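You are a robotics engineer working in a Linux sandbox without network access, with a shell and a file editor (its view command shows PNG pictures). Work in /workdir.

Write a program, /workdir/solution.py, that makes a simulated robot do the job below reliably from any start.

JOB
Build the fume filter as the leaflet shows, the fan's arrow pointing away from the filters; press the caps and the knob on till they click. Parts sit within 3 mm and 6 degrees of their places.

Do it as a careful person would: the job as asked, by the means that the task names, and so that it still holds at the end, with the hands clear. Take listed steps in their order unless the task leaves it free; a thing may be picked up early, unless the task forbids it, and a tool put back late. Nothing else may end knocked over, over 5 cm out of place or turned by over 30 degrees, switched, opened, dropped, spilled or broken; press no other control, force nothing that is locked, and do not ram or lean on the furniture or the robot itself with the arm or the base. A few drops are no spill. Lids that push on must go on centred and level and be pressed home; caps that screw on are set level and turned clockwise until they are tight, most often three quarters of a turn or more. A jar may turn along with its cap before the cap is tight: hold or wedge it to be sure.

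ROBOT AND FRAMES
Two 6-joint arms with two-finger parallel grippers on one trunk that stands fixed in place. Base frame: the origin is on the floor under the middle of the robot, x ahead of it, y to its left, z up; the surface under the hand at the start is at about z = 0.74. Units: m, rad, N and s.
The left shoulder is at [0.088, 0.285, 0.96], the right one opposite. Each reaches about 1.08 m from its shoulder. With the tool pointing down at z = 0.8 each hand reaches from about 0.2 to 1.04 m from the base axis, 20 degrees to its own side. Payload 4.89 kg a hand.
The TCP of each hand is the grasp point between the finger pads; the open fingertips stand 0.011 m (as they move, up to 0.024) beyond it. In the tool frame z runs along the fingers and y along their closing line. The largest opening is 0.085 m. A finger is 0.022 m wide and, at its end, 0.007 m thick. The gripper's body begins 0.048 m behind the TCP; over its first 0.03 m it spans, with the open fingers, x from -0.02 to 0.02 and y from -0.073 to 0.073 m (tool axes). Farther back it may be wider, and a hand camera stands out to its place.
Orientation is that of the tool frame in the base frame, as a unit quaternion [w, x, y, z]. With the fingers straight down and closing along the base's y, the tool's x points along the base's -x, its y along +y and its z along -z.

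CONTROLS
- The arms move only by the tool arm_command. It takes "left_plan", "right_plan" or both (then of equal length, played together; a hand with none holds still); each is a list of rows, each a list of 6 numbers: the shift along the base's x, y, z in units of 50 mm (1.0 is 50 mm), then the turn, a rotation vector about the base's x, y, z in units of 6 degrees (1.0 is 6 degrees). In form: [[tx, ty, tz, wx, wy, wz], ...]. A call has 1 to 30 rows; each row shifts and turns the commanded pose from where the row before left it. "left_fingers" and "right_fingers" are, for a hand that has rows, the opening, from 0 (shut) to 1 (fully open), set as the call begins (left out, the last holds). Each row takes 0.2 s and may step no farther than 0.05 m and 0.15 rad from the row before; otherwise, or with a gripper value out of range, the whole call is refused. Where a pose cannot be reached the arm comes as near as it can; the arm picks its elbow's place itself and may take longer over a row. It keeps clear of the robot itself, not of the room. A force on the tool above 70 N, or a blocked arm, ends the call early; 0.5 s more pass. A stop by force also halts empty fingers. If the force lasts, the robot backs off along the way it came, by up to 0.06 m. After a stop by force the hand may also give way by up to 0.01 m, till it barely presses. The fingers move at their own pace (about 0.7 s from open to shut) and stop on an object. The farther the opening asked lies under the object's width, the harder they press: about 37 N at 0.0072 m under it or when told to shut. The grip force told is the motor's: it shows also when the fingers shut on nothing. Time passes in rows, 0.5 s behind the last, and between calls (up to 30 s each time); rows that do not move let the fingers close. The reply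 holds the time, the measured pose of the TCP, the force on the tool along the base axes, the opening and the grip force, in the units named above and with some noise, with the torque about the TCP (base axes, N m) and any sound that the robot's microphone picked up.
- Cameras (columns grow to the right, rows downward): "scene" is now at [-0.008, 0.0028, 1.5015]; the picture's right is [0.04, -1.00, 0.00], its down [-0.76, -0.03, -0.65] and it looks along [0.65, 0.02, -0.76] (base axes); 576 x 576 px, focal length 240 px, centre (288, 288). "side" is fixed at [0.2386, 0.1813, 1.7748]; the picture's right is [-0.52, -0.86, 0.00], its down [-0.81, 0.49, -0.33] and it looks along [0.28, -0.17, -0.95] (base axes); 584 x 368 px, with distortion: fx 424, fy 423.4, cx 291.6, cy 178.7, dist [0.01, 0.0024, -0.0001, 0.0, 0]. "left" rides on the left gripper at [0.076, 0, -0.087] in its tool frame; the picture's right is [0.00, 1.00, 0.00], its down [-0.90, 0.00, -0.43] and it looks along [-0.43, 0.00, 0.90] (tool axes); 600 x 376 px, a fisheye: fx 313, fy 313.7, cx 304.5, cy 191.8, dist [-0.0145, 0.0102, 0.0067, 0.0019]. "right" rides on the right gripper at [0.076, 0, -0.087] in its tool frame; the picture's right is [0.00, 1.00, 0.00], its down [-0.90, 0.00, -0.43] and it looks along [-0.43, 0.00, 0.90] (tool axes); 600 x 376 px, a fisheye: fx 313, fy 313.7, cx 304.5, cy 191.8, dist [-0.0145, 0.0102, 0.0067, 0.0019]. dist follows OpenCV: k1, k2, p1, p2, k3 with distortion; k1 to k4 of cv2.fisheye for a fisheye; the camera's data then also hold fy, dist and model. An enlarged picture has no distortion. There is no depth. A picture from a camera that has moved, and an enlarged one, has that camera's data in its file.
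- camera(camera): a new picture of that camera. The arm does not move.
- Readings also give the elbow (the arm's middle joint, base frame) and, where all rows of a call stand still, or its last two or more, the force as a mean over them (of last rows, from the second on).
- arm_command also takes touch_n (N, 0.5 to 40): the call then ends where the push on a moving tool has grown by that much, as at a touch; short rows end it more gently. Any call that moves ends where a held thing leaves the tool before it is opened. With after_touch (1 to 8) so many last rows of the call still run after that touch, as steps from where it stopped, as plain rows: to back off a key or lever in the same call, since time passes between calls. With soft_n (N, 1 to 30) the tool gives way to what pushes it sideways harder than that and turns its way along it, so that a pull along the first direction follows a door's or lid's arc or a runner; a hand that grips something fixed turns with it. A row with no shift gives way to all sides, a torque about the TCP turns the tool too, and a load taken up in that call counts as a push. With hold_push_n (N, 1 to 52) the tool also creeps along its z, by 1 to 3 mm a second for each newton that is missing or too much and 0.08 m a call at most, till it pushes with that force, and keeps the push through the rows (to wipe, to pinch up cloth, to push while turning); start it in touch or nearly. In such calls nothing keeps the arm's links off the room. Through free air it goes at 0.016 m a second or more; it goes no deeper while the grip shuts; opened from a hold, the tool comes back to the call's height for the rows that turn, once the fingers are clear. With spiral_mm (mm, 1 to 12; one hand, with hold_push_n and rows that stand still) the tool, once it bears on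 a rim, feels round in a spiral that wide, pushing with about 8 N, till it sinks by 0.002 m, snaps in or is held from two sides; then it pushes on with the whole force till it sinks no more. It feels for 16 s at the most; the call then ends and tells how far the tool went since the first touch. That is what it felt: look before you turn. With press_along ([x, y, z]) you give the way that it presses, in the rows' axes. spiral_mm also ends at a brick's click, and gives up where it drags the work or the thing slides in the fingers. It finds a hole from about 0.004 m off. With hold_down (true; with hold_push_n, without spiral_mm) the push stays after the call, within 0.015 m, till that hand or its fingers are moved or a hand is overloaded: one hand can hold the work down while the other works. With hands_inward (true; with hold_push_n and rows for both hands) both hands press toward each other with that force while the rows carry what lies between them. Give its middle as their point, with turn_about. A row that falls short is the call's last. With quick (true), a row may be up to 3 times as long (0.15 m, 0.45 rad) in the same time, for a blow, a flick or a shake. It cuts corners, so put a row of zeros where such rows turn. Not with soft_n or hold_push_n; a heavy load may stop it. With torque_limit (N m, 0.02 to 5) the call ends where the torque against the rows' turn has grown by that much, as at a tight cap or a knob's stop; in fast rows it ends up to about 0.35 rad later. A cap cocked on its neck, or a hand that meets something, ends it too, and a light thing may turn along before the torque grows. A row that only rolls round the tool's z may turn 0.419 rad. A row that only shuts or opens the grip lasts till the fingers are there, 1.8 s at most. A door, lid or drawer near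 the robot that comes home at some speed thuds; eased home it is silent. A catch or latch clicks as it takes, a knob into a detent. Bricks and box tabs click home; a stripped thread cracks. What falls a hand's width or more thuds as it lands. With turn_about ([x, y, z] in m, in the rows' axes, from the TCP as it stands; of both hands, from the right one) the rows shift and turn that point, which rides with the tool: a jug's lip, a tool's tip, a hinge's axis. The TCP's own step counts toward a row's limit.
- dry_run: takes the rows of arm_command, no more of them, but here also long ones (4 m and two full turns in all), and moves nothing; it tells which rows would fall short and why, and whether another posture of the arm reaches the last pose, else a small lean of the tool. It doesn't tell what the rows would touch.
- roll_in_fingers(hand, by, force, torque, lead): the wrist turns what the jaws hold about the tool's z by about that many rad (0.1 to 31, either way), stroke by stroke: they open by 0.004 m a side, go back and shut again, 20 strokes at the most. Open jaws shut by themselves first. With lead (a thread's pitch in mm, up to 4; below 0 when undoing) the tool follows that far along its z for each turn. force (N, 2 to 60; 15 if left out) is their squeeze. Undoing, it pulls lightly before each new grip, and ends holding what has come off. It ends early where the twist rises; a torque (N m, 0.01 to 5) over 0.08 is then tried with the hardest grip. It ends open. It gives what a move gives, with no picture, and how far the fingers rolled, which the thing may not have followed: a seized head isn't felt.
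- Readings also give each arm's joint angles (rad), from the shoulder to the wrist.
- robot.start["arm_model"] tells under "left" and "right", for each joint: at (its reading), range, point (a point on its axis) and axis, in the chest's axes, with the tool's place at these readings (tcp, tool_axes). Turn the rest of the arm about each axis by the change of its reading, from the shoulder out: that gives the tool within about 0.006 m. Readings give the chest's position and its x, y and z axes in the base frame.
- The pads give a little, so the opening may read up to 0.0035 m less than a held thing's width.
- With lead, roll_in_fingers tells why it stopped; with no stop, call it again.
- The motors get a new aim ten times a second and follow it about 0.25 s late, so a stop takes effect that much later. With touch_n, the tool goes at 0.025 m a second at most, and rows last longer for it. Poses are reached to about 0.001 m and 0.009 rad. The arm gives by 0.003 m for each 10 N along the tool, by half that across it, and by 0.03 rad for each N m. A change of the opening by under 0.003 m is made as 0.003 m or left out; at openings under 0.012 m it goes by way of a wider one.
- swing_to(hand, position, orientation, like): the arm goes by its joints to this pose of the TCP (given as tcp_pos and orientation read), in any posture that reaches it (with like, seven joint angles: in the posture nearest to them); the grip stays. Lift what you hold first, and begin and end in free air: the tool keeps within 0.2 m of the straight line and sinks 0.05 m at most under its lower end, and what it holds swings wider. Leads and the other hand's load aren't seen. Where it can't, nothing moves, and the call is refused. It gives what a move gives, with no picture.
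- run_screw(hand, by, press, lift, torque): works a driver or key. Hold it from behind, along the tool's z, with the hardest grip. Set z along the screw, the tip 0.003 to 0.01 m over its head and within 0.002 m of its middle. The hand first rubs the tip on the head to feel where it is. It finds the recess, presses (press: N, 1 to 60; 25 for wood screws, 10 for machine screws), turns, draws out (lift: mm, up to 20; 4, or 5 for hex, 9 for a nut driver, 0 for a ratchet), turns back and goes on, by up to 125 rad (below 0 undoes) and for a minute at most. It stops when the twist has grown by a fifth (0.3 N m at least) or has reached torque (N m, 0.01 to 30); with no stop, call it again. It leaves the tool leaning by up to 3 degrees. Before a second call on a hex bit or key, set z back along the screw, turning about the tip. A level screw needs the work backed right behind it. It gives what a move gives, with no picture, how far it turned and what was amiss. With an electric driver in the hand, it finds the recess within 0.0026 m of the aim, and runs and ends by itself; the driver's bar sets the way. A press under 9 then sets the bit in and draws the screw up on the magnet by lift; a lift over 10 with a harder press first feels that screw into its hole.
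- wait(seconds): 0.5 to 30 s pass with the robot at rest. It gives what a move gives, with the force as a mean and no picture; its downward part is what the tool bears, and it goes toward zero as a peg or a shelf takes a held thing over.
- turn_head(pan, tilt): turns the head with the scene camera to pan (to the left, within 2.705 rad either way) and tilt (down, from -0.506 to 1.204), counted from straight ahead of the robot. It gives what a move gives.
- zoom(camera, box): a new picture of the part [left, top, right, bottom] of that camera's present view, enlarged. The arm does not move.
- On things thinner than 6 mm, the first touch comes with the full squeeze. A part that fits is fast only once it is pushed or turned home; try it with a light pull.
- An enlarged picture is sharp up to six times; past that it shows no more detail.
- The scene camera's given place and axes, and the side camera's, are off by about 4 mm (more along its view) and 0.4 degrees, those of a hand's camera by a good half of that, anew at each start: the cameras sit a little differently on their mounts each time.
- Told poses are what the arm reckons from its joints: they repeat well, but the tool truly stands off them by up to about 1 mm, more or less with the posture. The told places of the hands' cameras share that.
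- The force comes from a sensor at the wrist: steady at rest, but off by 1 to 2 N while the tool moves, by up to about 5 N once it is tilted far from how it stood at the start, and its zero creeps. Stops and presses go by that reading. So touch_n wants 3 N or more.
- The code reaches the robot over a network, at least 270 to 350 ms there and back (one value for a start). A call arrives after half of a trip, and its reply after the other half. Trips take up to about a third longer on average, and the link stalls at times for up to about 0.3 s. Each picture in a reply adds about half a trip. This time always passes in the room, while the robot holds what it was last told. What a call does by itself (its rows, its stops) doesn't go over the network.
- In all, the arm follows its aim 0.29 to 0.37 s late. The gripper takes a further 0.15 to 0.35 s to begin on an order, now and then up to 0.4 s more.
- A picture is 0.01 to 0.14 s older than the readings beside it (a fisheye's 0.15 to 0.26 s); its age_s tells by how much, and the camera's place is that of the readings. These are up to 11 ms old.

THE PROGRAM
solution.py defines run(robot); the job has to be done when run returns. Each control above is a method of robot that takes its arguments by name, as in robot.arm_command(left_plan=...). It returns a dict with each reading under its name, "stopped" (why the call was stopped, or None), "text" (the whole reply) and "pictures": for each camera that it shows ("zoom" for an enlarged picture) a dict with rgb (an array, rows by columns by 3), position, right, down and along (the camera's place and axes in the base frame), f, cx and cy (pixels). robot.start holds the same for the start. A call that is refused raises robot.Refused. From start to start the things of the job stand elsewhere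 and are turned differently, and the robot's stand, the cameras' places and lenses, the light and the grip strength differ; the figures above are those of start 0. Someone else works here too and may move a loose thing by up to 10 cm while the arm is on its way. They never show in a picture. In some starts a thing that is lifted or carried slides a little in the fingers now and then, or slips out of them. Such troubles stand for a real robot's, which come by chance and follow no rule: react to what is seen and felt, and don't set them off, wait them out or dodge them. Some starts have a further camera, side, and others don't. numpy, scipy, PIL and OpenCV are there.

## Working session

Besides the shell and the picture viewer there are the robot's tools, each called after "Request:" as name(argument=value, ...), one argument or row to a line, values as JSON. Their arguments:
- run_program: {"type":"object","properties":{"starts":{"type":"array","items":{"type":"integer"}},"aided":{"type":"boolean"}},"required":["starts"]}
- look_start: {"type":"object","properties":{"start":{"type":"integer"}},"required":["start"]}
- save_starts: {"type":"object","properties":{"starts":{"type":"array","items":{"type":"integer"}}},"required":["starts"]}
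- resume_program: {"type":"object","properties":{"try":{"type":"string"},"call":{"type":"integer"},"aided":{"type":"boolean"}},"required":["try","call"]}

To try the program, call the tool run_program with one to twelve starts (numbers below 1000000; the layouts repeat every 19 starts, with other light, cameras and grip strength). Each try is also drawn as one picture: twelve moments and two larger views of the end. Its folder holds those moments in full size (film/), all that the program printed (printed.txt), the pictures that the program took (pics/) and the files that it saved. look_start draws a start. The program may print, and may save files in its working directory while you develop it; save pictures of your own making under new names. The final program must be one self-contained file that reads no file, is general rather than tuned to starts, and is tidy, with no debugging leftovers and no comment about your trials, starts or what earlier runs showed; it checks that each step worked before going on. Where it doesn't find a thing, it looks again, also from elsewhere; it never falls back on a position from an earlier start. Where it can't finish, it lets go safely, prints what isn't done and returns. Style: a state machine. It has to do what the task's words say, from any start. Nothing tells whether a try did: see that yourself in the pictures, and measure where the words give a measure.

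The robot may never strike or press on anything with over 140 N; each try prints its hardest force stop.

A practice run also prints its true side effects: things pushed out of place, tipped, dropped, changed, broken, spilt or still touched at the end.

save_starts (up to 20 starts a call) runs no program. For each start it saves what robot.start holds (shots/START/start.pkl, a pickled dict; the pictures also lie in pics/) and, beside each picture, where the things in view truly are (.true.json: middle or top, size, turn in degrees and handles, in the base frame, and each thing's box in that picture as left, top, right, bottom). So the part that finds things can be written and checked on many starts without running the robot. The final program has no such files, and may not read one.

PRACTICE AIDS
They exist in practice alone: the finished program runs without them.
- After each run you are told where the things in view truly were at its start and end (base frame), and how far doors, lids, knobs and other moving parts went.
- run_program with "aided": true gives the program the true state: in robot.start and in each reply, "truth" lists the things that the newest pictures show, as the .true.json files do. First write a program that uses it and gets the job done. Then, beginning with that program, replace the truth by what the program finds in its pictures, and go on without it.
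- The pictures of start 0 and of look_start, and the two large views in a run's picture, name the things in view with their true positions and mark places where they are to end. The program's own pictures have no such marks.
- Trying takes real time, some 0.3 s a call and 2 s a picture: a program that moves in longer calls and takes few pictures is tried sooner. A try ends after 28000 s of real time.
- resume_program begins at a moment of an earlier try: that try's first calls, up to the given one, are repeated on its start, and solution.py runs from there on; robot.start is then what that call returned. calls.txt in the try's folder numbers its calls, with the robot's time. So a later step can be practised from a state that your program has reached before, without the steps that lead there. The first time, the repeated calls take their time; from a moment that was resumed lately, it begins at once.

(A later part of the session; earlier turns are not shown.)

```bash
cd /workdir && sed -n 1,330p dev/src/50_task.py
```

```text
# ---------------------------------------------------------------- the job

# How far (mm) a part sinks from its first contact to its seat.
SLOT = 8
ENTRY = {POST: ROD_TOP - PLATE, SCREEN: SLOT, PLEATED: SLOT, CARBON: SLOT, FAN: SLOT, GRILLE: POST_TOP - PLATE, WINDOW: POST_TOP - PLATE,
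         LID: ROD_TOP - POST_TOP, CAP: ROD_TOP - LID_TOP, KNOB: SHAFT_TOP - COLLAR_TOP}
# Where a held part leaves its place in view (mm): away from the camera, to the side, and above its first contact.
VANTAGE = {WINDOW: (0, 40, 20), LID: (0, 110, 25), CAP: (0, 0, 30), KNOB: (0, 0, 30)}
SEARCH_ORDER = (FAN, CARBON, SCREEN, LID, GRILLE, POST, PLEATED, WINDOW, CAP, KNOB)
SEATED, SQUARE = 2.5 * MM, np.radians(4)
MOST_VISITS = 30


class GiveUp(Exception):
    """The job can't be finished."""


class Job:
    """The state machine: each state is a method that does its part of the work and returns the next state."""

    def __init__(self, robot):
        self.robot = robot
        self.head, self.arms = Camera(), [Arm(robot, "left"), Arm(robot, "right")]
        self.arm, self.base, self.move, self.held, self.last_seen = self.arms[0], None, None, None, None
        self.leaflet, self.trays, self.loose, self.built, self.barred, self.shoves, self.phantoms = [], [], [], [], [], [], []
        self.steps, self.visits, self.clutter, self.edge = list(STEPS), Counter(), np.zeros((0, 3)), 0.0
        self.ready, self.doubt, self.sweeps, self.fumbles, self.misses, self.presses = False, 6, 0, 0, 0, 0

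    def run(self):
        state = self.find_base
        while state:
            try:
                state = self.enter(state)
            except Slipped:
                state = self.recover
            except (GiveUp, self.robot.Refused) as reason:
                print(f"Stopped: {reason}.")
                state = None if state == self.finish else self.finish
        print("Not done: " + ", ".join(shape.name for shape, _ in self.steps) if self.steps else "The fume filter is built.")

    def enter(self, state):
        self.visits[state] += 1
        if self.visits[state] > MOST_VISITS * (1 + (state == self.choose)):
            raise GiveUp(f"no headway with the {self.shape.name}")
        return state()

    # ---- what is known about the table

    @property
    def shape(self):
        return self.steps[0][0]

    @property
    def part(self):
        return self.move.part

    @property
    def seat(self):
        return self.base @ self.steps[0][1]

    def boxes(self, but=None):
        """Everything that stands on the table and the trays."""
        built = BASE.boxes + [b for shape, T in self.built for b in placed(T, shape.boxes)]
        return placed(self.base, built) + self.leaflet + [b for part in self.loose if part is not but for b in part.boxes]

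    def screens(self, but=None):
        """Everything that can't be seen through."""
        loose = [b for part in self.loose if part is not but and part.shape is not WINDOW for b in part.boxes]
        return placed(self.base, assembly([step for step in self.built if step is not but]).boxes) + self.leaflet + loose

    def on_base(self, shape, T):
        return distance(core(shape, T), placed(self.base, OVER_BASE)) < 0

    def strays(self):
        return [part for part in self.loose if self.on_base(part.shape, part.pose)]

    def at_rest(self, shape, T):
        return rested(shape, T, (PLATE * MM,) if self.on_base(shape, T) else (0, TRAY))

    def plausible(self, shape, T, slack):
        """Whether a part can be there: not inside something else, not in the air, and not where a closer look has shown none."""
        solids = [(B, half) for B, half in self.boxes() + self.trays if half.min() > 2 * MM and half is not RIBS[1]]
        gap, ground = distance(core(shape, T), solids), RAIL_TOP if shape.folds else TABLE_Z + TRAY
        borne = gap < 12 * MM + slack or bottom(shape, T) < ground + 4 * MM + slack
        denied = [same(shape, T, K, 0.01, 0.14 if shape.folds else 0.2) for other, K in self.phantoms if other is shape and near(T, K, 0.012, np.pi)]
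        return gap > -slack and borne and len(denied) < 3 and not any(denied)

    def areas(self):
        return [self.base[:3, 3] + d for d in ([-0.02, 0.31, 0], [-0.02, -0.31, 0], [-0.05, 0, 0])]

    def free_spot(self, part):
        """The roomiest place on the bare table between the base and the table's edge."""
        others, offsets = self.boxes(part) + self.trays, itertools.product(range(-190, -135, 10), (0, -25, 25, -50, 50, -80, 80))
        spots = [np.r_[self.base[:2, 3] + np.array(offset) * MM, TABLE_Z] for offset in offsets]
        return max(spots, key=lambda spot: distance(spot[None] + 0.01 * Z, others, min(spot[0] - self.edge, 0.07)))

    def planner(self, part):
        wanted = part.shape is self.shape and all(stray is part for stray in self.strays())
        return Planner(part, self.seat if wanted else None, self.arms, self.boxes(part) + self.trays, self.clutter, self.barred)

    def easiest(self, parts):
        """The easiest move for one of these parts. They are shoved if they can't be taken or the fingers keep missing them."""
        planners = sorted(map(self.planner, parts), key=lambda planner: planner.direct.cost + 3 * (planner.part.merit < SURE))
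        may_topple = any(part.pose[2, 3] - bottom(part.shape, part.pose) > 0.035 for part in parts)
        ways = (self.taking, self.shoving) if self.fumbles < 2 + 2 * may_topple else (self.shoving, self.taking)
        return next((move for way in ways for move in way(planners) if np.isfinite(move.cost)), planners[0].direct)

    def taking(self, planners):
        for planner in planners:
            yield planner.direct if planner.direct.cost < 4.5 else planner.staged(self.free_spot(planner.part))

    def shoving(self, planners):
        for planner, (shape, at) in itertools.product(planners, self.steps):
            if planner.shape is shape and ENTRY[shape] == SLOT and same(shape, planner.part.pose, self.base @ at, 0.012, 0.3):
                yield planner.righted(self.base @ at)
        yield min((planner.shoved(self.free_spot(planner.part), self.shoves) for planner in planners), key=lambda move: move.cost)

    def bar(self, tool):
        self.barred.append(tool)
        self.fumbles += 1

    def target(self):
        """Where the held part belongs, turned as planned. A panel belongs between its two posts, wherever they stand."""
        at = self.steps[0][1]
        if self.shape in (GRILLE, WINDOW):
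            posts = sorted((T for shape, T in self.built if shape is POST), key=lambda T: abs((T[:3, 3] - at[:3, 3]) @ at[:3, 0]))
            a, b = (mouth(T, at[:3, 3]) for T in posts[:2])
            line = level(a - b) * np.sign((a - b) @ at[:3, 1])
            at = pose(np.r_[(a + b)[:2] / 2, at[2, 3]], turn(swing(at[:3, 1], line)) @ at[:3, :3])
        return closest(self.shape, self.base @ at, self.move.goal)

    def height(self):
        """How far the held part is above its seat."""
        return (self.arm.pose @ self.held)[2, 3] - self.seat[2, 3]

    # ---- looking

    def use(self, arm):
        for other in self.arms:
            if other is not arm:
                other.park()
        self.arm = arm

    def views(self, centre, reach, variant=0):
        """Pictures of an area from three sides."""
        self.use(self.arms[int(centre[1] < self.base[1, 3])])
        target, pictures = np.r_[centre[:2], TABLE_Z + 0.04], []
        for d in ([-0.16, -0.17 * self.arm.side, 0.4], [0, 0, 0.42], [-0.16, 0.17 * self.arm.side, 0.4]):
            d = turn(0.7 * variant * Z) @ d * (0.55 + 1.8 * reach)
            self.arm.travel(self.arm.facing(target, target + d), FULL_OPENING)
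            pictures.append(self.arm.look(target + reach * np.array([X, -X, Y, -Y])))
        return pictures

    def recheck(self, shape, T, pictures, others):
        """Where a part is now that was at T; None if the pictures give a good view of that place and don't show it."""
        if views_of(shape, T, pictures, others) < 1.5:
            return T
        now, merit = sight(shape, T, pictures, (2, 2, 1, 3, 3, 3), others)
        return now if merit > SURE else T if merit > 0.7 * SEEN else None

    def take_stock(self, pictures, centre, reach):
        """Follows the parts that were pushed, forgets those that are gone, and looks around a point for the missing ones."""
        for part in list(self.loose):
            T = self.recheck(part.shape, part.pose, pictures, self.screens(part))
            if T is None:
                self.loose.remove(part)
            elif not near(T, part.pose, 2 * MM, 0.03):
                part.pose = self.at_rest(part.shape, T)
        low, high = centre[:2] - reach, np.minimum(centre[:2] + reach, self.base[:2, 3] + [0.28, 1])
        floors = [(TABLE_Z + height, low, high) for height in (TRAY, 0)]
        low, high = np.maximum(low, self.base[:2, 3] - 0.14), np.minimum(high, self.base[:2, 3] + 0.14)
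        if self.ready and (low < high).all():
            tops = {20} | {LID_TOP if self.shape in (CAP, KNOB) else POST_TOP - 1 for shape, _ in self.built if shape is not POST}
            floors += [(TABLE_Z + top * MM, low, high) for top in tops]
        self.find_missing(Survey(pictures, floors, self.plausible))

    def find_missing(self, survey):
        for shape in SEARCH_ORDER:
            known = sum(part.shape is shape for part in self.loose)
            missing = sum(step[0] is shape for step in self.steps) - known
            if missing > 0:
                found = survey.find(shape, missing, self.screens(), self.ready, self.ready and shape is self.shape and not known)
                self.loose += [Part(shape, self.at_rest(shape, T), merit) for T, merit in found]

    def undo_knocked(self, pictures):
        """Takes the steps up again whose filters or fan no longer stand in their slots."""
        for step in [step for step in reversed(self.built) if ENTRY[step[0]] == SLOT]:
            shape, seat = step[0], self.base @ step[1]
            T = self.recheck(shape, seat, pictures, self.screens(step))
            if T is None or not near(T, seat, SEATED + MM, SQUARE * 1.25):
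                self.built = [other for other in self.built if other is not step]
                self.steps.insert(0, min(STEPS, key=lambda nominal: np.linalg.norm(nominal[1][:3, 3] - step[1][:3, 3])))

    def measure_base(self, pictures, spread, others=()):
        """Tells whether the base is about where it was. A fainter match will do once the head has seen it there twice."""
        T, support = fit(assembly(self.built), self.base, pictures, (spread, spread, 0.7, 0.05, 0.05, spread / 2.5), others)
        found = support > (0.45 if self.visits[self.find_base] < 2 else 0.36)
        if found:
            self.base = pose(T[:3, 3], turn(heading(T[:3, 0]) * Z))
        return found

    def side_view(self):
        """A picture of the window's place from the other hand, whose camera is put right by the base in it."""
        other, middle = self.arms[self.arm is self.arms[0]], self.seat[:3, 3] + 0.05 * Z
        ways = [np.array([-np.cos(a), other.side * np.sin(a), 0]) for a in np.radians([50, 35, 65, 90])]
        way = max(ways, key=lambda way: min(abs(way @ self.seat[:3, 0]), 0.6))
        view = other.facing(middle, middle + 0.33 * way + 0.21 * Z)
        if not near(other.pose, view, 0.02, 0.1):
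            other.travel(view, FULL_OPENING)
        picture = other.look(corners(placed(self.base, [box(-115, 115, -65, 65, 0, 200)])))
        picture.blockers += placed(self.arm.pose, gripper_boxes(self.arm.opening))
        T, support = fit(assembly(self.built), self.base, [picture], (2, 2, 2, 0.05, 0.05, 0.2))
        if support > 0.45:
            picture.told = self.base @ inverse(T) @ picture.told
        return picture

    def look_at_load(self):
        return self.arm.look(apply(self.arm.pose, corners(self.arm.load)), 0.012)

    def measure_held(self, pictures, may_have_slid=True):
        """Corrects the held part's pose in the hand, by much only where the pictures or a miss show that it slid."""
        shape, start, axes, others = self.part.shape, self.arm.pose @ self.held, self.arm.pose[:3, :3], self.screens()
        T, support = fit(shape, start, pictures, (0.6, 0.35, 0.5, 0.35, 0.4, 0.2), others, axes)
        for drop in (0, 7 * MM, 14 * MM) if may_have_slid else ():
            slid, better = fit(shape, shifted(start, -drop * Z), pictures, (4, 0.35, 4, 0.35, 4, 0.3), others, axes)
            if better > max(support + (0.01 if self.misses % 2 else 0.06), 0.45):
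                T, support = slid, better
        self.held = inverse(self.arm.pose) @ T
        self.arm.load = placed(self.held, shape.boxes)

    def look_past(self, spread, close):
        """Measures the held part and the base in the same view. A window, seen edge on, needs the other hand's view too."""
        arm, shape = self.arm, self.shape
        opening = corners([(shifted(self.seat, (ENTRY[shape] * MM - shape.half[2]) * Z), shape.half * [1, 1, 0])])
        pictures = [self.look_at_load(), arm.look(opening, 0.06)]
        found = self.measure_base(pictures, spread, placed(arm.pose, arm.load))
        if shape is not WINDOW:
            self.measure_held(pictures[:1])
        elif close and found:
            self.measure_held([pictures[0], self.side_view()])
        return found

    def vantage(self, height):
        """The tool's pose for looking past the held part at its place."""
        back, aside, _ = VANTAGE.get(self.shape, (20, 0, 0))
        tool = self.target() @ inverse(self.held)
        across = tool[:3, 1] * np.sign(tool[:3, 1] @ (self.arm.shoulder - tool[:3, 3]))
        return shifted(tool, height * Z + (aside * level(across) - back * level(tool[:3, 0])) * MM)

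    # ---- states

    def find_base(self):
        """Looks from the head for the base, with whatever stands on it, and for the leaflet behind it."""
        for arm in self.arms:
            if arm.load:
                arm.travel(arm.aloft(pose(self.areas()[arm.side < 0], arm.pose[:3, :3])))
            else:
                arm.park()
        found = False
        for pan, tilt in ((0, 0.8), (0.25, 0.8), (-0.25, 0.8), (0, 1.0)):
            self.robot.turn_head(pan=pan, tilt=tilt)
            data = self.robot.zoom(camera="scene", box=[168, 158, 408, 398])["pictures"]["zoom"]
            pictures = [Picture(data, self.head, [])]
            starts = [K @ inverse(at) for shape, at in [(BASE, np.eye(4))] + self.built if shape in (BASE, LID)
                      for _, T in likely_places(shape, np.eye(3), TABLE_Z + bottom(shape, at), pictures, (0.4, -0.4), (1.1, 0.4), count=4)
                      for K in alike(shape, T)]
            fits = [fit(assembly(self.built), T, pictures, (5, 5, 0.1, 0.1, 0.1, 3)) for T in starts]
            T, support = max(fits, key=lambda fitted: fitted[1], default=(None, 0))
            if support > 0.5:
                self.base = self.base if self.ready and near(T, self.base, 0.012, 0.04) else T
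                self.doubt, found = 12, True
                if not self.ready:
                    balance(self.head, pictures, T)
                    self.leaflet = find_leaflet(Picture(data, self.head, []), T[:2, 3])
                if self.ready or self.leaflet:
                    break
        if not found:
            raise GiveUp("the base can't be seen")
        return self.carry if self.arm.load else self.choose if self.ready else self.get_ready

    def get_ready(self):
        """Calibrates each hand's camera on the base and surveys the table."""
        survey = []
        for arm in self.arms:
            arm.middle, arm.keep_out = self.base[1, 3], self.leaflet
        for arm, area in zip(self.arms, self.areas()):
            self.use(arm)
            over, pictures = np.r_[self.base[:2, 3], TABLE_Z + 0.24], []
            back = level(arm.shoulder - over)
            while arm.posture(pose(over, DOWN))[0] < 0.03:
                over = over + 0.01 * back
            aside = 0.1 * np.cross(Z, back)
            for yaw, d in ((-1.7, 0), (0, aside + 0.04 * back), (0, -aside + 0.04 * back), (0, 0), (1.7, 0)):
                arm.travel(pose(over + d, turn((heading(-back) + yaw) * Z) @ DOWN), FULL_OPENING)
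                pictures.append(arm.look(apply(self.base, corners([box(-120, 120, -114, 70, 0, 30)]))))
            self.base, good = calibrate(arm, pictures, self.base, (20, 20, 0.01, 0.01, 0.01, 5))
            if good < 4:
                return self.find_base
            balance(arm, pictures, self.base)
            survey += self.views(area, 0.25)
        survey += self.views(self.free_spot(None), 0.16)
        self.edge = find_edge(survey, self.base[:3, 3])
        self.trays = [b for area in self.areas()[:2] for b in find_tray(survey, area, self.screens())]
        self.take_stock(survey, self.base[:3, 3], np.array([0.3, 0.62]))
        order = [shape for shape, _ in STEPS]
        self.steps.sort(key=lambda step: (order.index(step[0]), -(self.base @ step[1])[0, 3] * (step[0] is not CARBON)))
        self.ready, self.doubt = True, 6
        return self.choose

    def choose(self):
        """Picks the part, the hand and the grasp for the next step."""
        if not self.steps:
            return self.finish
        for part, (i, (shape, at)) in itertools.product(self.loose, enumerate(self.steps)):
            if part.shape is shape and shape.folds and same(shape, part.pose, self.base @ at, SEATED, SQUARE):
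                self.loose.remove(part)
                self.steps.insert(0, self.steps.pop(i))
                return self.tick_off(part.pose)
        parts = self.strays() or [part for part in self.loose if part.shape is self.shape]
        if not parts:
            return self.search
        self.move = self.easiest(parts)
        if np.isinf(self.move.cost):
            return self.doubt_part()
        self.use(self.move.arm)
        return self.inspect

    def tick_off(self, T):
        """Notes the step as done. A post's rod places it better than a picture does, so only its turn is taken as seen."""
        at = inverse(self.base) @ T
```

```bash
cd /workdir && sed -n 331,640p dev/src/50_task.py
```

```text
        if self.shape is POST:
            at = self.steps[0][1] @ pose(R=turn(heading(at[:3, 0]) * Z))
        self.built.append((self.shape, at))
        self.steps.pop(0)
        self.visits, self.sweeps, self.fumbles, self.last_seen = Counter(), 0, 0, None
        self.barred, self.shoves, self.phantoms, self.clutter = [], [], [], self.clutter[:0]
        return self.choose

    def doubt_part(self):
        self.loose.remove(self.part)
        self.phantoms.append((self.part.shape, self.part.pose))
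        self.last_seen = self.part.pose[:3, 3]
        return self.search

    def search(self):
        """Looks for the next part: first where it was last, then all over the table, each time from other sides."""
        if self.last_seen is not None:
            centre, reach, variant, self.last_seen = self.last_seen, 0.16, 0, None
        else:
            centre = self.areas()[(self.sweeps + (self.shape in (POST, WINDOW, LID))) % 3]
            reach, variant = 0.25, (1, -1, 0)[self.sweeps // 3 % 3]
            self.sweeps += 1
            if self.sweeps % 3 == 0:
                self.phantoms = []
        pictures = self.views(centre, reach, variant)
        if np.linalg.norm(centre[:2] - self.base[:2, 3]) < 0.15:
            if not self.measure_base(pictures, 5):
                self.last_seen = centre
                return self.find_base
            self.undo_knocked(pictures)
            T, merit = sight(self.shape, self.seat, pictures, (0.6, 0.6, 0.3, 0.4, 0.4, 1), self.screens())
            if self.shape.folds and merit > 0.75 and near(T, self.seat, SEATED, SQUARE) and not self.strays():
                return self.tick_off(T)
        self.take_stock(pictures, centre, 1.2 * reach)
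        return self.choose

    def inspect(self):
        """Looks at the part and what stands around it from just above, and plans anew. The hands change only once."""
        arm, part = self.arm, self.part
        tool = self.move.start @ self.move.grasp.tool
        arm.travel(arm.aloft(shifted(tool, max(CARRY_Z - tool[2, 3] + 0.03, 0.06) / tool[2, 2] * tool[:3, 2])), FULL_OPENING)
        pictures, spread = [arm.look(corners(part.boxes), 0.03)], (4, 4, 1, 1.5, 1.5, 4) if part.merit > SURE else (4, 4, 2, 3, 3, 4)
        T, part.merit = sight(part.shape, part.pose, pictures, spread, self.screens(part))
        if not part.shape.folds:
            reverse, merit = sight(part.shape, part.pose @ pose(R=turn(np.pi * X)), pictures, spread, self.screens(part))
            T, part.merit = (reverse, merit) if merit > part.merit + 0.15 else (T, part.merit)
        if part.merit < SEEN + 0.05:
            return self.doubt_part()
        part.pose = self.at_rest(part.shape, T)
        self.clutter = np.vstack([self.clutter, find_clutter(pictures[0], part.pose, self.trays, self.boxes())])
        move = self.easiest([part])
        if move.arm is not arm and part.inspector not in (None, arm):
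            move = self.move
            move.start = closest(part.shape, part.pose, move.start)
        self.move, part.inspector = move, arm
        return self.approach if move.arm is arm and np.isfinite(move.cost) else self.choose

    def approach(self):
        """Lowers the fingers to the part by feel."""
        arm, grasp = self.arm, self.move.grasp
        tool = self.move.start @ grasp.tool
        above, up = arm.hover(tool), upward(tool)
        tight = grasp.width and Relief(self.part.pose, self.boxes(self.part)).blocks(tool, grasp.opening)
        arrived = arm.travel(above, grasp.release if tight else grasp.opening)
        if arrived:
            arm.settle(above, np.zeros(3), 0.005, 0.6 * MM, 0.012)
            if arm.shift((tool[2, 3] - arm.pose[2, 3]) / up[2] * up, 0.004, touch_n=5):
                arm.shift(1.5 * MM * up)
        if not arrived or arm.pose[2, 3] - tool[2, 3] > max(0.4 * grasp.depth, 2.5 * MM):
            self.bar(tool)
            arm.shift(0.04 * up)
            return self.choose
        return self.grip if grasp.width else self.shove

    def shove(self):
        """Slides the part along under the shut fingertips or in front of them."""
        arm, way = self.arm, (self.move.goal - self.move.start)[:3, 3]
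        self.shoves.append(self.move)
        self.fumbles = 0
        if self.move.grasp.depth:
            arm.play([STILL] * 4 + [np.r_[way / 12, 0, 0, 0]] * 12, hold_push_n=5, press_along=[0, 0, -1], touch_n=10)
        else:
            arm.shift(way + distance(apply(arm.pose, np.vstack(gripper_skin(0))), self.part.boxes) * level(way), 0.004, touch_n=6)
            arm.shift(-4 * MM * level(way))
        arm.shift(0.04 * Z, 0.01)
        self.loose.remove(self.part)
        self.last_seen = self.move.goal[:3, 3]
        return self.search

    def grip(self):
        """Closes the fingers, checks the width of what they hold and lifts it, by feel where it might be fast on the base."""
        arm, move, shape, up = self.arm, self.move, self.part.shape, upward(self.arm.pose)
        guard = {"touch_n": 5} if self.part in self.strays() else {}
        arm.fingers(0)
        self.loose.remove(self.part)
        self.last_seen, self.misses, self.presses = move.start[:3, 3], 0, 0
        self.held = squeezed(inverse(arm.pose) @ move.start)
        fast = False
        if -4 * MM < arm.opening - move.grasp.width < 2.5 * MM:
            arm.load, arm.width = placed(self.held, shape.boxes), arm.opening
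            fast = arm.shift(0.04 * up, 0.005 if guard else 0.01, **guard)
            if not fast:
                return self.carry if move.final else self.hand_over if move.onward else self.set_down
            arm.move(move.start @ inverse(self.held))
        arm.load = []
        self.bar(arm.pose)
        arm.fingers(max(move.grasp.opening, arm.opening + 6 * MM))
        arm.shift(0.04 * up)
        return self.tick_off(move.start) if fast and near(move.start, self.seat, SEATED, np.pi) else self.search

    def hand_over(self):
        """Holds the part out in the air, where the other hand takes it with the grasp that it needs on the base."""
        giver, taker, grasp = self.arm, self.move.onward.arm, self.move.onward.grasp
        if not giver.travel(self.move.goal @ inverse(self.held)):
            return self.put_back
        T = giver.pose @ self.held
        back = T @ grasp.tool @ pose(-0.07 * Z)
        taker.move(back @ pose(-0.08 * Z), back, opening=FULL_OPENING)
        pictures = [self.look_at_load(), taker.look(corners(placed(T, self.shape.boxes)), 0.02)]
        for picture, arm in zip(pictures, (taker, giver)):
            picture.blockers += placed(arm.pose, gripper_boxes(arm.opening))
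        seen, support = fit(self.shape, T, pictures, (4, 4, 4, 4, 4, 4))
        T = seen if support > 0.4 else T
        back = T @ grasp.tool @ pose(-0.05 * Z)
        taker.move(back, opening=grasp.opening + 0.008)
        taker.settle(back, np.zeros(3), 0, 0.4 * MM, 0.012)
        if not taker.shift(difference(T @ grasp.tool, taker.pose)[:3], 0.004, touch_n=5):
            taker.fingers(0)
        taken = -4 * MM < taker.opening - grasp.width < 2.5 * MM
        leaving = giver if taken else taker
        if taken:
            self.arm, self.move, self.held = taker, self.move.onward, squeezed(inverse(taker.pose) @ T)
            giver.load, taker.load, taker.width = [], placed(self.held, self.shape.boxes), taker.opening
            standing = alike(self.shape, pose(self.free_spot(None) + self.shape.half[2] * Z))
            self.move.start = min(standing, key=lambda T: np.linalg.norm(difference(T @ grasp.tool, taker.rest)[3:]))
        leaving.fingers(leaving.opening + 0.014)
        leaving.shift(-0.08 * leaving.pose[:3, 2], 0.02)
        leaving.park()
        return self.carry if taken else self.put_back

    def set_down(self):
        """Stands the part on the table, for another grasp or the other hand. A round part could roll away, so it goes there low."""
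        arm, move = self.arm, self.move
        self.barred.append(move.start @ move.grasp.tool)
        over = shifted(move.goal, 0.04 * Z) @ inverse(self.held)
        if self.part.shape.folds or not arm.skim(over, self.boxes()):
            arm.travel(arm.aloft(over))
        self.measure_held([self.look_at_load()], self.part.shape is not WINDOW)
        above = shifted(move.goal, 0.028 * Z) @ inverse(self.held)
        if not arm.skim(above, self.boxes()):
            arm.travel(above)
        arm.settle(above, self.held[:3, 3], 0.005, 0.5 * MM, 0.012)
        arm.shift(-0.036 * Z, 0.002, touch_n=4)
        self.part.pose = landed(self.part.shape, arm.pose @ self.held)
        self.loose.append(self.part)
        arm.load = []
        arm.fingers(move.grasp.opening)
        arm.shift(0.04 * Z, 0.02)
        self.last_seen = self.seat[:3, 3] if self.misses else self.part.pose[:3, 3]
        return self.search if self.misses else self.choose

    def put_back(self):
        """Gives up this try: the part goes to the free spot if it can stand there, else to where it was taken from."""
        move, shape, spot, others = self.move, self.part.shape, self.free_spot(None), self.boxes() + self.trays
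        rests = resting_poses(shape, spot, others)
        costs, which = hold_costs(shape, [let_go(shape, T) for T in rests], [move.grasp], self.arms, Relief(pose(spot), others))
        j = self.arms.index(self.arm)
        move.goal = rests[which[j, 0]] if np.isfinite(costs[j, 0]) else move.start
        return self.set_down

    def carry(self):
        """Brings the part high over its place and makes sure that the base is still there."""
        self.arm.travel(self.arm.aloft(self.vantage(0)))
        if not self.look_past(self.doubt, close=False):
            return self.find_base
        self.doubt = 6
        return self.align

    def align(self):
        """Measures once more from close by and sets the part exactly over its place."""
        arm, entry = self.arm, ENTRY[self.shape] * MM
        view = self.vantage(entry + VANTAGE.get(self.shape, (0, 0, 20))[2] * MM)
        arm.move(shifted(view, max(arm.pose[2, 3] - view[2, 3], 0) * Z), view, view)
        if not self.look_past(1.5, close=True):
            return self.carry
        aside = turn(2.4 * self.misses * Z) @ X * 0.7 * MM * (self.misses > 1)
        goal = shifted(self.target(), (entry + 0.012) * Z + aside) @ inverse(self.held)
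        arm.move(shifted(goal, (view[2, 3] - goal[2, 3]) * Z), goal, goal)
        foot = apply(self.held, -self.shape.half[2] * upper_axis(arm.pose @ self.held))
        arm.settle(goal, foot, 0.085 if ENTRY[self.shape] == SLOT else 0.008)
        return self.insert if near(arm.pose, goal, 4 * MM, 0.04) else self.put_back

    def insert(self):
        """Lowers the part into its place by feel; a cap or the knob is then pressed till it clicks."""
        arm, entry, end = self.arm, ENTRY[self.shape] * MM, -2.5 * MM
        if self.shape is WINDOW:
            tips = apply(arm.pose, gripper_skin(self.move.grasp.width)[0])[:, 2].min()
            end = self.height() - (tips - self.seat[2, 3] - WINDOW.half[2]) + 0.5 * MM
        stages = [(entry - 4 * MM, 1.5 * MM), (max(end + 4 * MM, 12 * MM), 5 * MM)] * (entry > 0.02) + [(end, 1.5 * MM)]
        arm.clicked = False
        for height, step in stages:
            if arm.shift((height - self.height()) * Z, step, touch_n=6):
                break
        if self.shape in (CAP, KNOB):
            arm.push_home(28)
        highest = max(end, 0) + (10 * MM if arm.clicked or entry > 0.02 else SEATED)
        if self.height() > highest and entry < 0.02:
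            self.measure_held([self.look_at_load()])
        if self.height() < highest:
            return self.release
        self.misses += 1
        arm.shift((entry + 0.015 - self.height()) * Z, 0.01)
        return self.carry if self.misses < 5 else self.put_back

    def release(self):
        self.arm.load = []
        self.arm.fingers(self.move.grasp.release)
        self.arm.shift(0.03 * Z, 0.01)
        return self.check

    def check(self):
        """Looks whether the part sits in its place, stands too high or isn't there. A cap or the knob must have clicked as well."""
        arm, shape, seat = self.arm, self.shape, self.target()
        arm.travel(arm.aloft(shifted(seat @ self.move.grasp.tool, (0.05 + WINDOW_DROP * (shape is WINDOW)) * Z)))
        arm.fingers(FULL_OPENING)
        pictures = [arm.look(corners(placed(seat, shape.boxes)), 0.03)]
        found = self.measure_base(pictures, 2, placed(seat, shape.boxes))
        seat, pictures = self.target(), pictures + [self.side_view() for _ in range(shape is WINDOW)]
        T, support = fit(shape, seat, pictures, (0.6, 0.6, 0.3, 0.4, 0.4, 3 if shape is POST else 0.6), self.screens())
        for rise in np.arange(0.005, min(ENTRY[shape] * MM + 0.003, 0.04), 0.01):
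            high, better = fit(shape, shifted(seat, rise * Z), pictures, (1, 1, 4, 1, 1, 3), self.screens())
            if better > support + 0.06:
                T, support = high, better
        seen = found and support > (0.45 if not shape.folds else 0.55 if shape is POST else 0.7)
        self.part.pose = T
        if arm.clicked and not shape.folds and not (seen and T[2, 3] > seat[2, 3] + SEATED):
            return self.tick_off(seat)
        if not seen:
            self.last_seen = seat[:3, 3]
            return self.search
        if shape.folds and near(T, seat, SEATED, SQUARE):
            return self.tick_off(T)
        if self.presses < 2:
            return self.press
        self.loose.append(self.part)
        return self.choose

    def press(self):
        """Pushes a part that stands too high or hasn't clicked down with the shut fingers."""
        arm, shape = self.arm, self.shape
        top = self.part.pose[:3, 3] + shape.half[2] * Z
        arm.travel(poking(top + 0.012 * Z, (self.target() @ self.move.grasp.tool)[:3, :3]), 0)
        arm.shift((self.seat[2, 3] + shape.half[2] - top[2] - 0.014) * Z, 0.002, touch_n=8)
        arm.push_home(12 if shape.folds else 40)
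        arm.shift(0.03 * Z, 0.01)
        self.presses += 1
        return self.check

    def recover(self):
        """The part has slipped out, into its place or elsewhere. The fingers may have shut on a rod instead, so they open first."""
        fallen = self.arm.pose @ self.held
        self.last_seen, self.arm.clicked = fallen[:3, 3], False
        self.arm.fingers(self.move.grasp.release)
        self.arm.shift(0.03 * Z, 0.01)
        return self.check if self.move.final and np.linalg.norm(difference(fallen, self.seat)[:2]) < 5 * MM else self.search

    def finish(self):
        """Puts down what is still held and takes the hands away."""
        if self.arm.load:
            self.put_back()()
        for arm in self.arms:
            arm.park()


def same(shape, A, B, shift, angle):
    return any(near(T, B, shift, angle) for T in alike(shape, A))


def closest(shape, A, B):
    """Of the poses in which a shape looks as at A, the one that is turned most like B."""
    return min(alike(shape, A), key=lambda T: np.linalg.norm(difference(T, B)[3:]))


def squeezed(held):
    """A part's pose in the tool frame once the pads have centred it and turned it flat against them."""
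    across = max(AXES, key=lambda axis: held[1, :3] @ axis)
    return pose(held[:3, 3] * [1, 0, 1], turn(swing(held[:3, :3] @ across, Y)) @ held[:3, :3])


def landed(shape, T):
    """Where a part comes to rest that is let go just above the table or a tray."""
    height = bottom(shape, T) - TABLE_Z
    return rested(shape, shifted(T, (TRAY * (height > TRAY - 1.5 * MM) - height) * Z))


def mouth(post, toward):
    """The upper end of the post's slot that faces a point."""
    faces = [apply(post, POST.half * (axis + upper_axis(post))) for axis in (X, -X, Y, -Y)]
    return min(faces, key=lambda face: np.linalg.norm(face - toward))


def run(robot):
    Job(robot).run()
```

```bash
cd /workdir && grep -nE '^.{121,}$' dev/src/[0-7]*.py | sed 's#dev/src/##' | awk -F: '{print $1":"$2}' | tr '\n' ' '; echo; cat dev/ed.py; cat dev/src/90_debug.py | head -150; python3 -c "import pyflakes" ; python3 -c "import pycodestyle"; python3 --version
```

```text
10_models.py:33 10_models.py:38 10_models.py:44 10_models.py:100 10_models.py:109 10_models.py:127 10_models.py:138 10_models.py:152 10_models.py:155 10_models.py:171 20_vision.py:208 25_search.py:22 25_search.py:34 25_search.py:54 25_search.py:87 25_search.py:124 25_search.py:135 25_search.py:144 25_search.py:145 25_search.py:147 25_search.py:151 25_search.py:163 25_search.py:170 25_search.py:184 25_search.py:192 25_search.py:207 25_search.py:208 25_search.py:234 25_search.py:235 25_search.py:238 25_search.py:287 25_search.py:301 25_search.py:303 25_search.py:310 25_search.py:344 25_search.py:354 30_arm.py:38 30_arm.py:53 30_arm.py:60 30_arm.py:143 30_arm.py:145 30_arm.py:167 40_plan.py:31 40_plan.py:53 40_plan.py:54 40_plan.py:57 40_plan.py:81 40_plan.py:82 40_plan.py:126 40_plan.py:131 40_plan.py:133 40_plan.py:162 40_plan.py:163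 40_plan.py:182 40_plan.py:224 40_plan.py:239 40_plan.py:241 40_plan.py:242 40_plan.py:256 40_plan.py:261 40_plan.py:268 40_plan.py:275 40_plan.py:289 40_plan.py:293 40_plan.py:308 40_plan.py:312 40_plan.py:316 40_plan.py:321 40_plan.py:323 50_task.py:5 50_task.py:25 50_task.py:39 50_task.py:64 50_task.py:69 50_task.py:81 50_task.py:85 50_task.py:93 50_task.py:99 50_task.py:102 50_task.py:103 50_task.py:114 50_task.py:116 50_task.py:123 50_task.py:126 50_task.py:162 50_task.py:173 50_task.py:182 50_task.py:195 50_task.py:196 50_task.py:232 50_task.py:265 50_task.py:329 50_task.py:371 50_task.py:372 50_task.py:375 50_task.py:413 50_task.py:421 50_task.py:472 50_task.py:496 50_task.py:552 50_task.py:590 50_task.py:595 
def sub(f,a,b):
    f='/workdir/dev/src/'+f.replace('.py','')+'.py' if '/' not in f else f
    s=open(f).read(); assert s.count(a)==1,(f,a,s.count(a)); open(f,'w').write(s.replace(a,b))
def between(f,a,b,new):
    f='/workdir/dev/src/'+f.replace('.py','')+'.py' if '/' not in f else f
    s=open(f).read(); assert s.count(a)==1,(f,a,s.count(a)); i=s.index(a); j=s.index(b,i+1) if b else len(s); open(f,'w').write(s[:i]+new+s[j:])


# ======== development hooks (not part of the final program)
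import pickle, time, traceback, os
np.set_printoptions(precision=2, suppress=True, linewidth=200, sign=' ')
STOPLEN = 400
_LOG = open('log.txt', 'w')
_S = dict(t=0, n=0, pics=0, job=None, state='')
def log(*a):
    print(*a, file=_LOG, flush=True)
def _show(T):
    return np.r_[T[:3, 3] * 1000, np.degrees(turn_of(T[:3, :3]))]
def _d(A, B):
    d = difference(A, B); return np.r_[d[:3] * 1000, np.degrees(d[3:])]
class _Robot:
    def __init__(s, r): s.r = r; s.start = r.start; s.Refused = r.Refused
    def __getattr__(s, k):
        def call(**kw):
            _S['n'] += 1
            job = _S['job']
            if DROP and k == 'arm_command' and job and job.arm.load and _S.get('drop') is not None and job.arm.name + '_plan' in kw and _S['state'] in _S['when'] and 'hold_push_n' not in kw:
                key = job.arm.name + '_plan'; rows = kw[key]; fk = job.arm.name + '_fingers'; opt = {a: b for a, b in kw.items() if a != key}
                if len(rows) > _S['drop']:
                    n = _S['drop']; _S['drop'] = None; log('    INJECT', _S['state'], n); ins = _S['state'] == 'insert'
                    if n:
                        rep = s.r.arm_command(**{key: rows[:n]}, **opt); _S['n'] += 1
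                        if rep['stopped']: return rep
                    m = 0 if ins else 3
                    s.r.arm_command(**{key: (rows[n:n + m] + [STILL] * 3)[:3], fk: min((job.arm.opening + (.0035 if ins else .012)) / FULL_OPENING, 1) if job.arm.opening > .01 else .16}); _S['n'] += 1
                    rep = s.r.arm_command(**{key: [STILL] * 5, fk: 0 if job.arm.opening < .05 else 1})
                    log('    after inject o', round(rep[job.arm.name + '_opening'] * 1000, 1))
                    if abs(rep[job.arm.name + '_opening'] - job.arm.width) > .003:
                        rep['stopped'] = 'it has left the tool' if rep[job.arm.name + '_opening'] > job.arm.width else 'touch'
                        return rep
                    kw[key] = rows[n + m:] + [STILL]; kw[key] = kw[key][:30]; _S['n'] += 1
                else:
                    _S['drop'] -= len(rows)
            rep = getattr(s.r, k)(**kw)
            _S['t'] = rep.get('t', _S['t'])
            if k == 'zoom': _S['pics'] += 1
            if k == 'arm_command':
                h = 'left' if 'left_plan' in kw else 'right'
                extra = ' '.join(f'{a[-7:]}={np.round(b, 2)}' for a, b in kw.items() if 'plan' not in a)
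                notes = [l for l in rep['text'].split('\n') if not l.startswith(('t:', 'left_', 'right_', 'chest', 'head', 'left joints allow', 'right joints allow', 'stopped', 'hardest press', 'stops so far'))]
                hp = [l for l in rep['text'].split('\n') if l.startswith('hardest press')]
                if hp and hp != _S.get('hp'): _S['hp'] = hp; notes += hp
                log(f"    #{_S['n']} {_S['t']:.0f}s {h[0]} {len(kw[h + '_plan'])}r", extra or '', np.array(rep[h + '_tcp_pos']) * 1000, 'F', np.array(rep[h + '_ft_force']),
                    'o', round(rep[h + '_opening'] * 1000, 1), str(rep['stopped'] or '').replace('the force on the tool changed by as much as was asked', 'TOUCH').replace('the commanded pose now lies on', '')[:STOPLEN], ' '.join(notes)[:300])
            return rep
        return call
_fit = fit
def fit(shape, start, pictures, spread, others=(), axes=np.eye(3)):
    T, q = _fit(shape, start, pictures, spread, others, axes)
    if _S['state'] not in ('get_ready', 'search', 'find_base'):
        d = _d(T, start); log(f"    fit#{_S['n']} {shape.name} s={spread[0]} q={q:.2f}", np.r_[d[:3] @ axes, d[3:] @ axes])
        if DRAW and (spread[:2] not in ((4, 0.35), (1, 1)) or q > 0.8):
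            pic = pictures[-1]; im = (255 * (pic.rgb[..., ::-1] / 255) ** .7).astype(np.uint8).copy()
            pts, al = outline(shape, T, pic, others)[:2]
            for p, r in zip(pic.project(pts - al * .6), pic.project(pts + al * .6)):
                cv2.line(im, tuple((p * 16).astype(int).tolist()), tuple((r * 16).astype(int).tolist()), (255, 0, 255), 1, cv2.LINE_AA, 4)
            cv2.imwrite(f"fit{_S['n']:04d}_{shape.name.split()[-1]}{spread[0]}.jpg", im, [cv2.IMWRITE_JPEG_QUALITY, 85])
    return T, q
_settle = Arm.settle
def settle(self, goal, point, *a, **k):
    n = _S['n']; _settle(self, goal, point, *a, **k)
    log('    settled', _S['n'] - n, (apply(self.pose, point) - apply(goal, point)) * 1000, _d(self.pose, goal)[3:])
Arm.settle = settle
_skim = Arm.skim
def skim(self, goal, boxes):
    done = _skim(self, goal, boxes); log('    skim', done); return done
Arm.skim = skim
_push = Arm.push_home
def push_home(self, most):
    rng = _S.setdefault('rng', np.random.default_rng(int(abs(self.correction[0, 3]) * 1e9)))
    job = _S['job']
    if NOPUSH and not job.shape.folds and job.visits[job.insert] < 2:
        if _S['state'] == 'insert': _S['skip'] = rng.random()
        if _S.get('skip', 1) < (NOPUSH if _S['state'] == 'insert' else NOPUSH / 3): return log('    SKIPPED PUSH')
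    _push(self, most)
Arm.push_home = push_home
_stock = Job.take_stock
def take_stock(self, pictures, centre, reach):
    before = list(self.loose); old = [p.pose for p in before]; _stock(self, pictures, centre, reach)
    log('   stock', (centre * 1000).round(), 'new:', ' | '.join(f'{p.shape.name} {p.merit:.2f} {_show(p.pose).round().astype(int).tolist()}' for p in self.loose if p not in before),
        'gone:', [p.shape.name for p in before if p not in self.loose], 'moved:', [(p.shape.name, _d(p.pose, T).round().astype(int).tolist()) for p, T in zip(before, old) if p.pose is not T])
Job.take_stock = take_stock
_sight = sight
def sight(shape, start, pictures, spread, others):
    T, m = _sight(shape, start, pictures, spread, others)
    if _S['state'] == 'inspect': log(f'    merit={m:.2f}')
    return T, m
_SHAPES = dict(BASE=BASE, POST=POST, LID=LID, SCREEN=SCREEN, PLEATED=PLEATED, CARBON=CARBON, FAN=FAN, GRILLE=GRILLE, WINDOW=WINDOW, CAP=CAP, KNOB=KNOB)
def _snapshot(job):
    nm = {v: k for k, v in _SHAPES.items()}
    return dict(base=job.base, leaflet=job.leaflet, trays=job.trays, loose=[(nm[p.shape], p.pose, p.merit, None) for p in job.loose], built=[(nm[s], T) for s, T in job.built],
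                steps=[(nm[s], T) for s, T in job.steps], arms=[(a.correction, a.middle, a.lens, a.mount, a.shoulder) for a in job.arms], gains=[a.gain for a in job.arms], n=_S['n'], clutter=job.clutter, barred=job.barred, edge=job.edge)
_enter = Job.enter
def enter(self, state):
    _S['state'] = name = state.__name__; _S['job'] = self
    if DROP and name == 'grip':
        rng = _S.setdefault('rng', np.random.default_rng(int(abs(self.arms[0].correction[0, 3]) * 1e9)))
        done = _S.setdefault('dropped', set()); first = len(self.built) not in done; done.add(len(self.built))
        when = rng.choice(['grip', 'carry', 'align', 'insert'], p=[.05, .55, .25, .15]); long = ENTRY[self.shape] > 20
        _S['when'] = (when,) + ('set_down', 'hand_over') * (when == 'carry')
        rows = dict(grip=(8, 10), carry=(3, 22), align=(1, 14), insert=(0, 26 if long else 14))[when]
        _S['drop'] = int(rng.integers(*rows)) if first and rng.random() < DROP else None
    if DROP and name == 'search' and self.visits[state] >= 16: raise GiveUp('not found')
    if name in ('choose', 'search') and self.steps:
        snap = _snapshot(self)
        if _S.get('lens'): snap['arms'] = [(a, b, None, d, e) for a, b, c, d, e in snap['arms']]
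        _S['lens'] = 1
        pickle.dump(snap, open(f"snap{_S['n']:04d}.pkl", 'wb'))
        if len(self.built) >= STOP_AFTER: return None
    extra = ''
    if name == 'approach':
        m = self.move; extra = f"{m.arm.name} cost {m.cost:.1f} final {m.final or m.onward and 'Hand' or not m.grasp.width and ('Drag' if m.grasp.depth else 'Push')} tilt {np.degrees(np.arccos(-(m.start @ m.grasp.tool)[2, 2] * .9999999)):.0f} of {m.part.shape.name} way {(m.goal[:2, 3] - m.start[:2, 3]).round(3).tolist()} at {_show(m.start).round()}"
    if name in ('release', 'insert', 'recover') or name == 'carry' and self.misses: extra = f'height {self.height() * 1000:.1f}'
    if name == 'recover': extra += f' at {_show(self.arm.pose @ self.held).round()}'
    log(f"{name} [{len(self.built)} {self.shape.name if self.steps else ''}] #{_S['n']} {_S['t']:.0f}s cpu {time.process_time():.0f}", extra)
    return _enter(self, state)
Job.enter = enter
_run = run
def run(robot):
    if RESUME:
        import base64, zlib
        snap = pickle.loads(zlib.decompress(base64.b64decode(RESUME)))
        robot.start['pictures'] = {n: dict(a[2], rgb=np.zeros((376, 600, 3))) for n, a in zip(('left', 'right'), snap['arms'])}
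        robot.start['arm_model'] = {n: dict(point=[a[4] - robot.start['chest position']]) for n, a in zip(('left', 'right'), snap['arms'])}
        _S['n'] = snap['n']
        def find_base(job):
            job.base, job.leaflet, job.trays, job.edge = snap['base'], snap['leaflet'], snap['trays'], snap.get('edge', 0.0)
            job.loose = [Part(_SHAPES[s], T, m) for s, T, m, c in snap['loose']]; job.ready = True
            job.built, job.steps = ([(_SHAPES[s], T) for s, T in snap[k]] for k in ('built', 'steps'))
            for arm, a in zip(job.arms, snap['arms']):
                arm.correction, arm.middle, arm.mount, arm.keep_out = a[0], a[1], a[3], job.leaflet
            for arm, g in zip(job.arms, snap.get('gains', [])): arm.gain = g
            return job.choose
        Job.find_base = find_base
    try:
        _run(_Robot(robot))
    except Exception:
        log(traceback.format_exc()); print(traceback.format_exc()[-600:])
    print(f"end t={_S['t']:.0f} calls={_S['n']} pics={_S['pics']} cpu={time.process_time():.0f}")
Python 3.13.15Traceback (most recent call last):
  File "<string>", line 1, in <module>
    import pyflakes
ModuleNotFoundError: No module named 'pyflakes'
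Traceback (most recent call last):
  File "<string>", line 1, in <module>
    import pycodestyle
ModuleNotFoundError: No module named 'pycodestyle'
```

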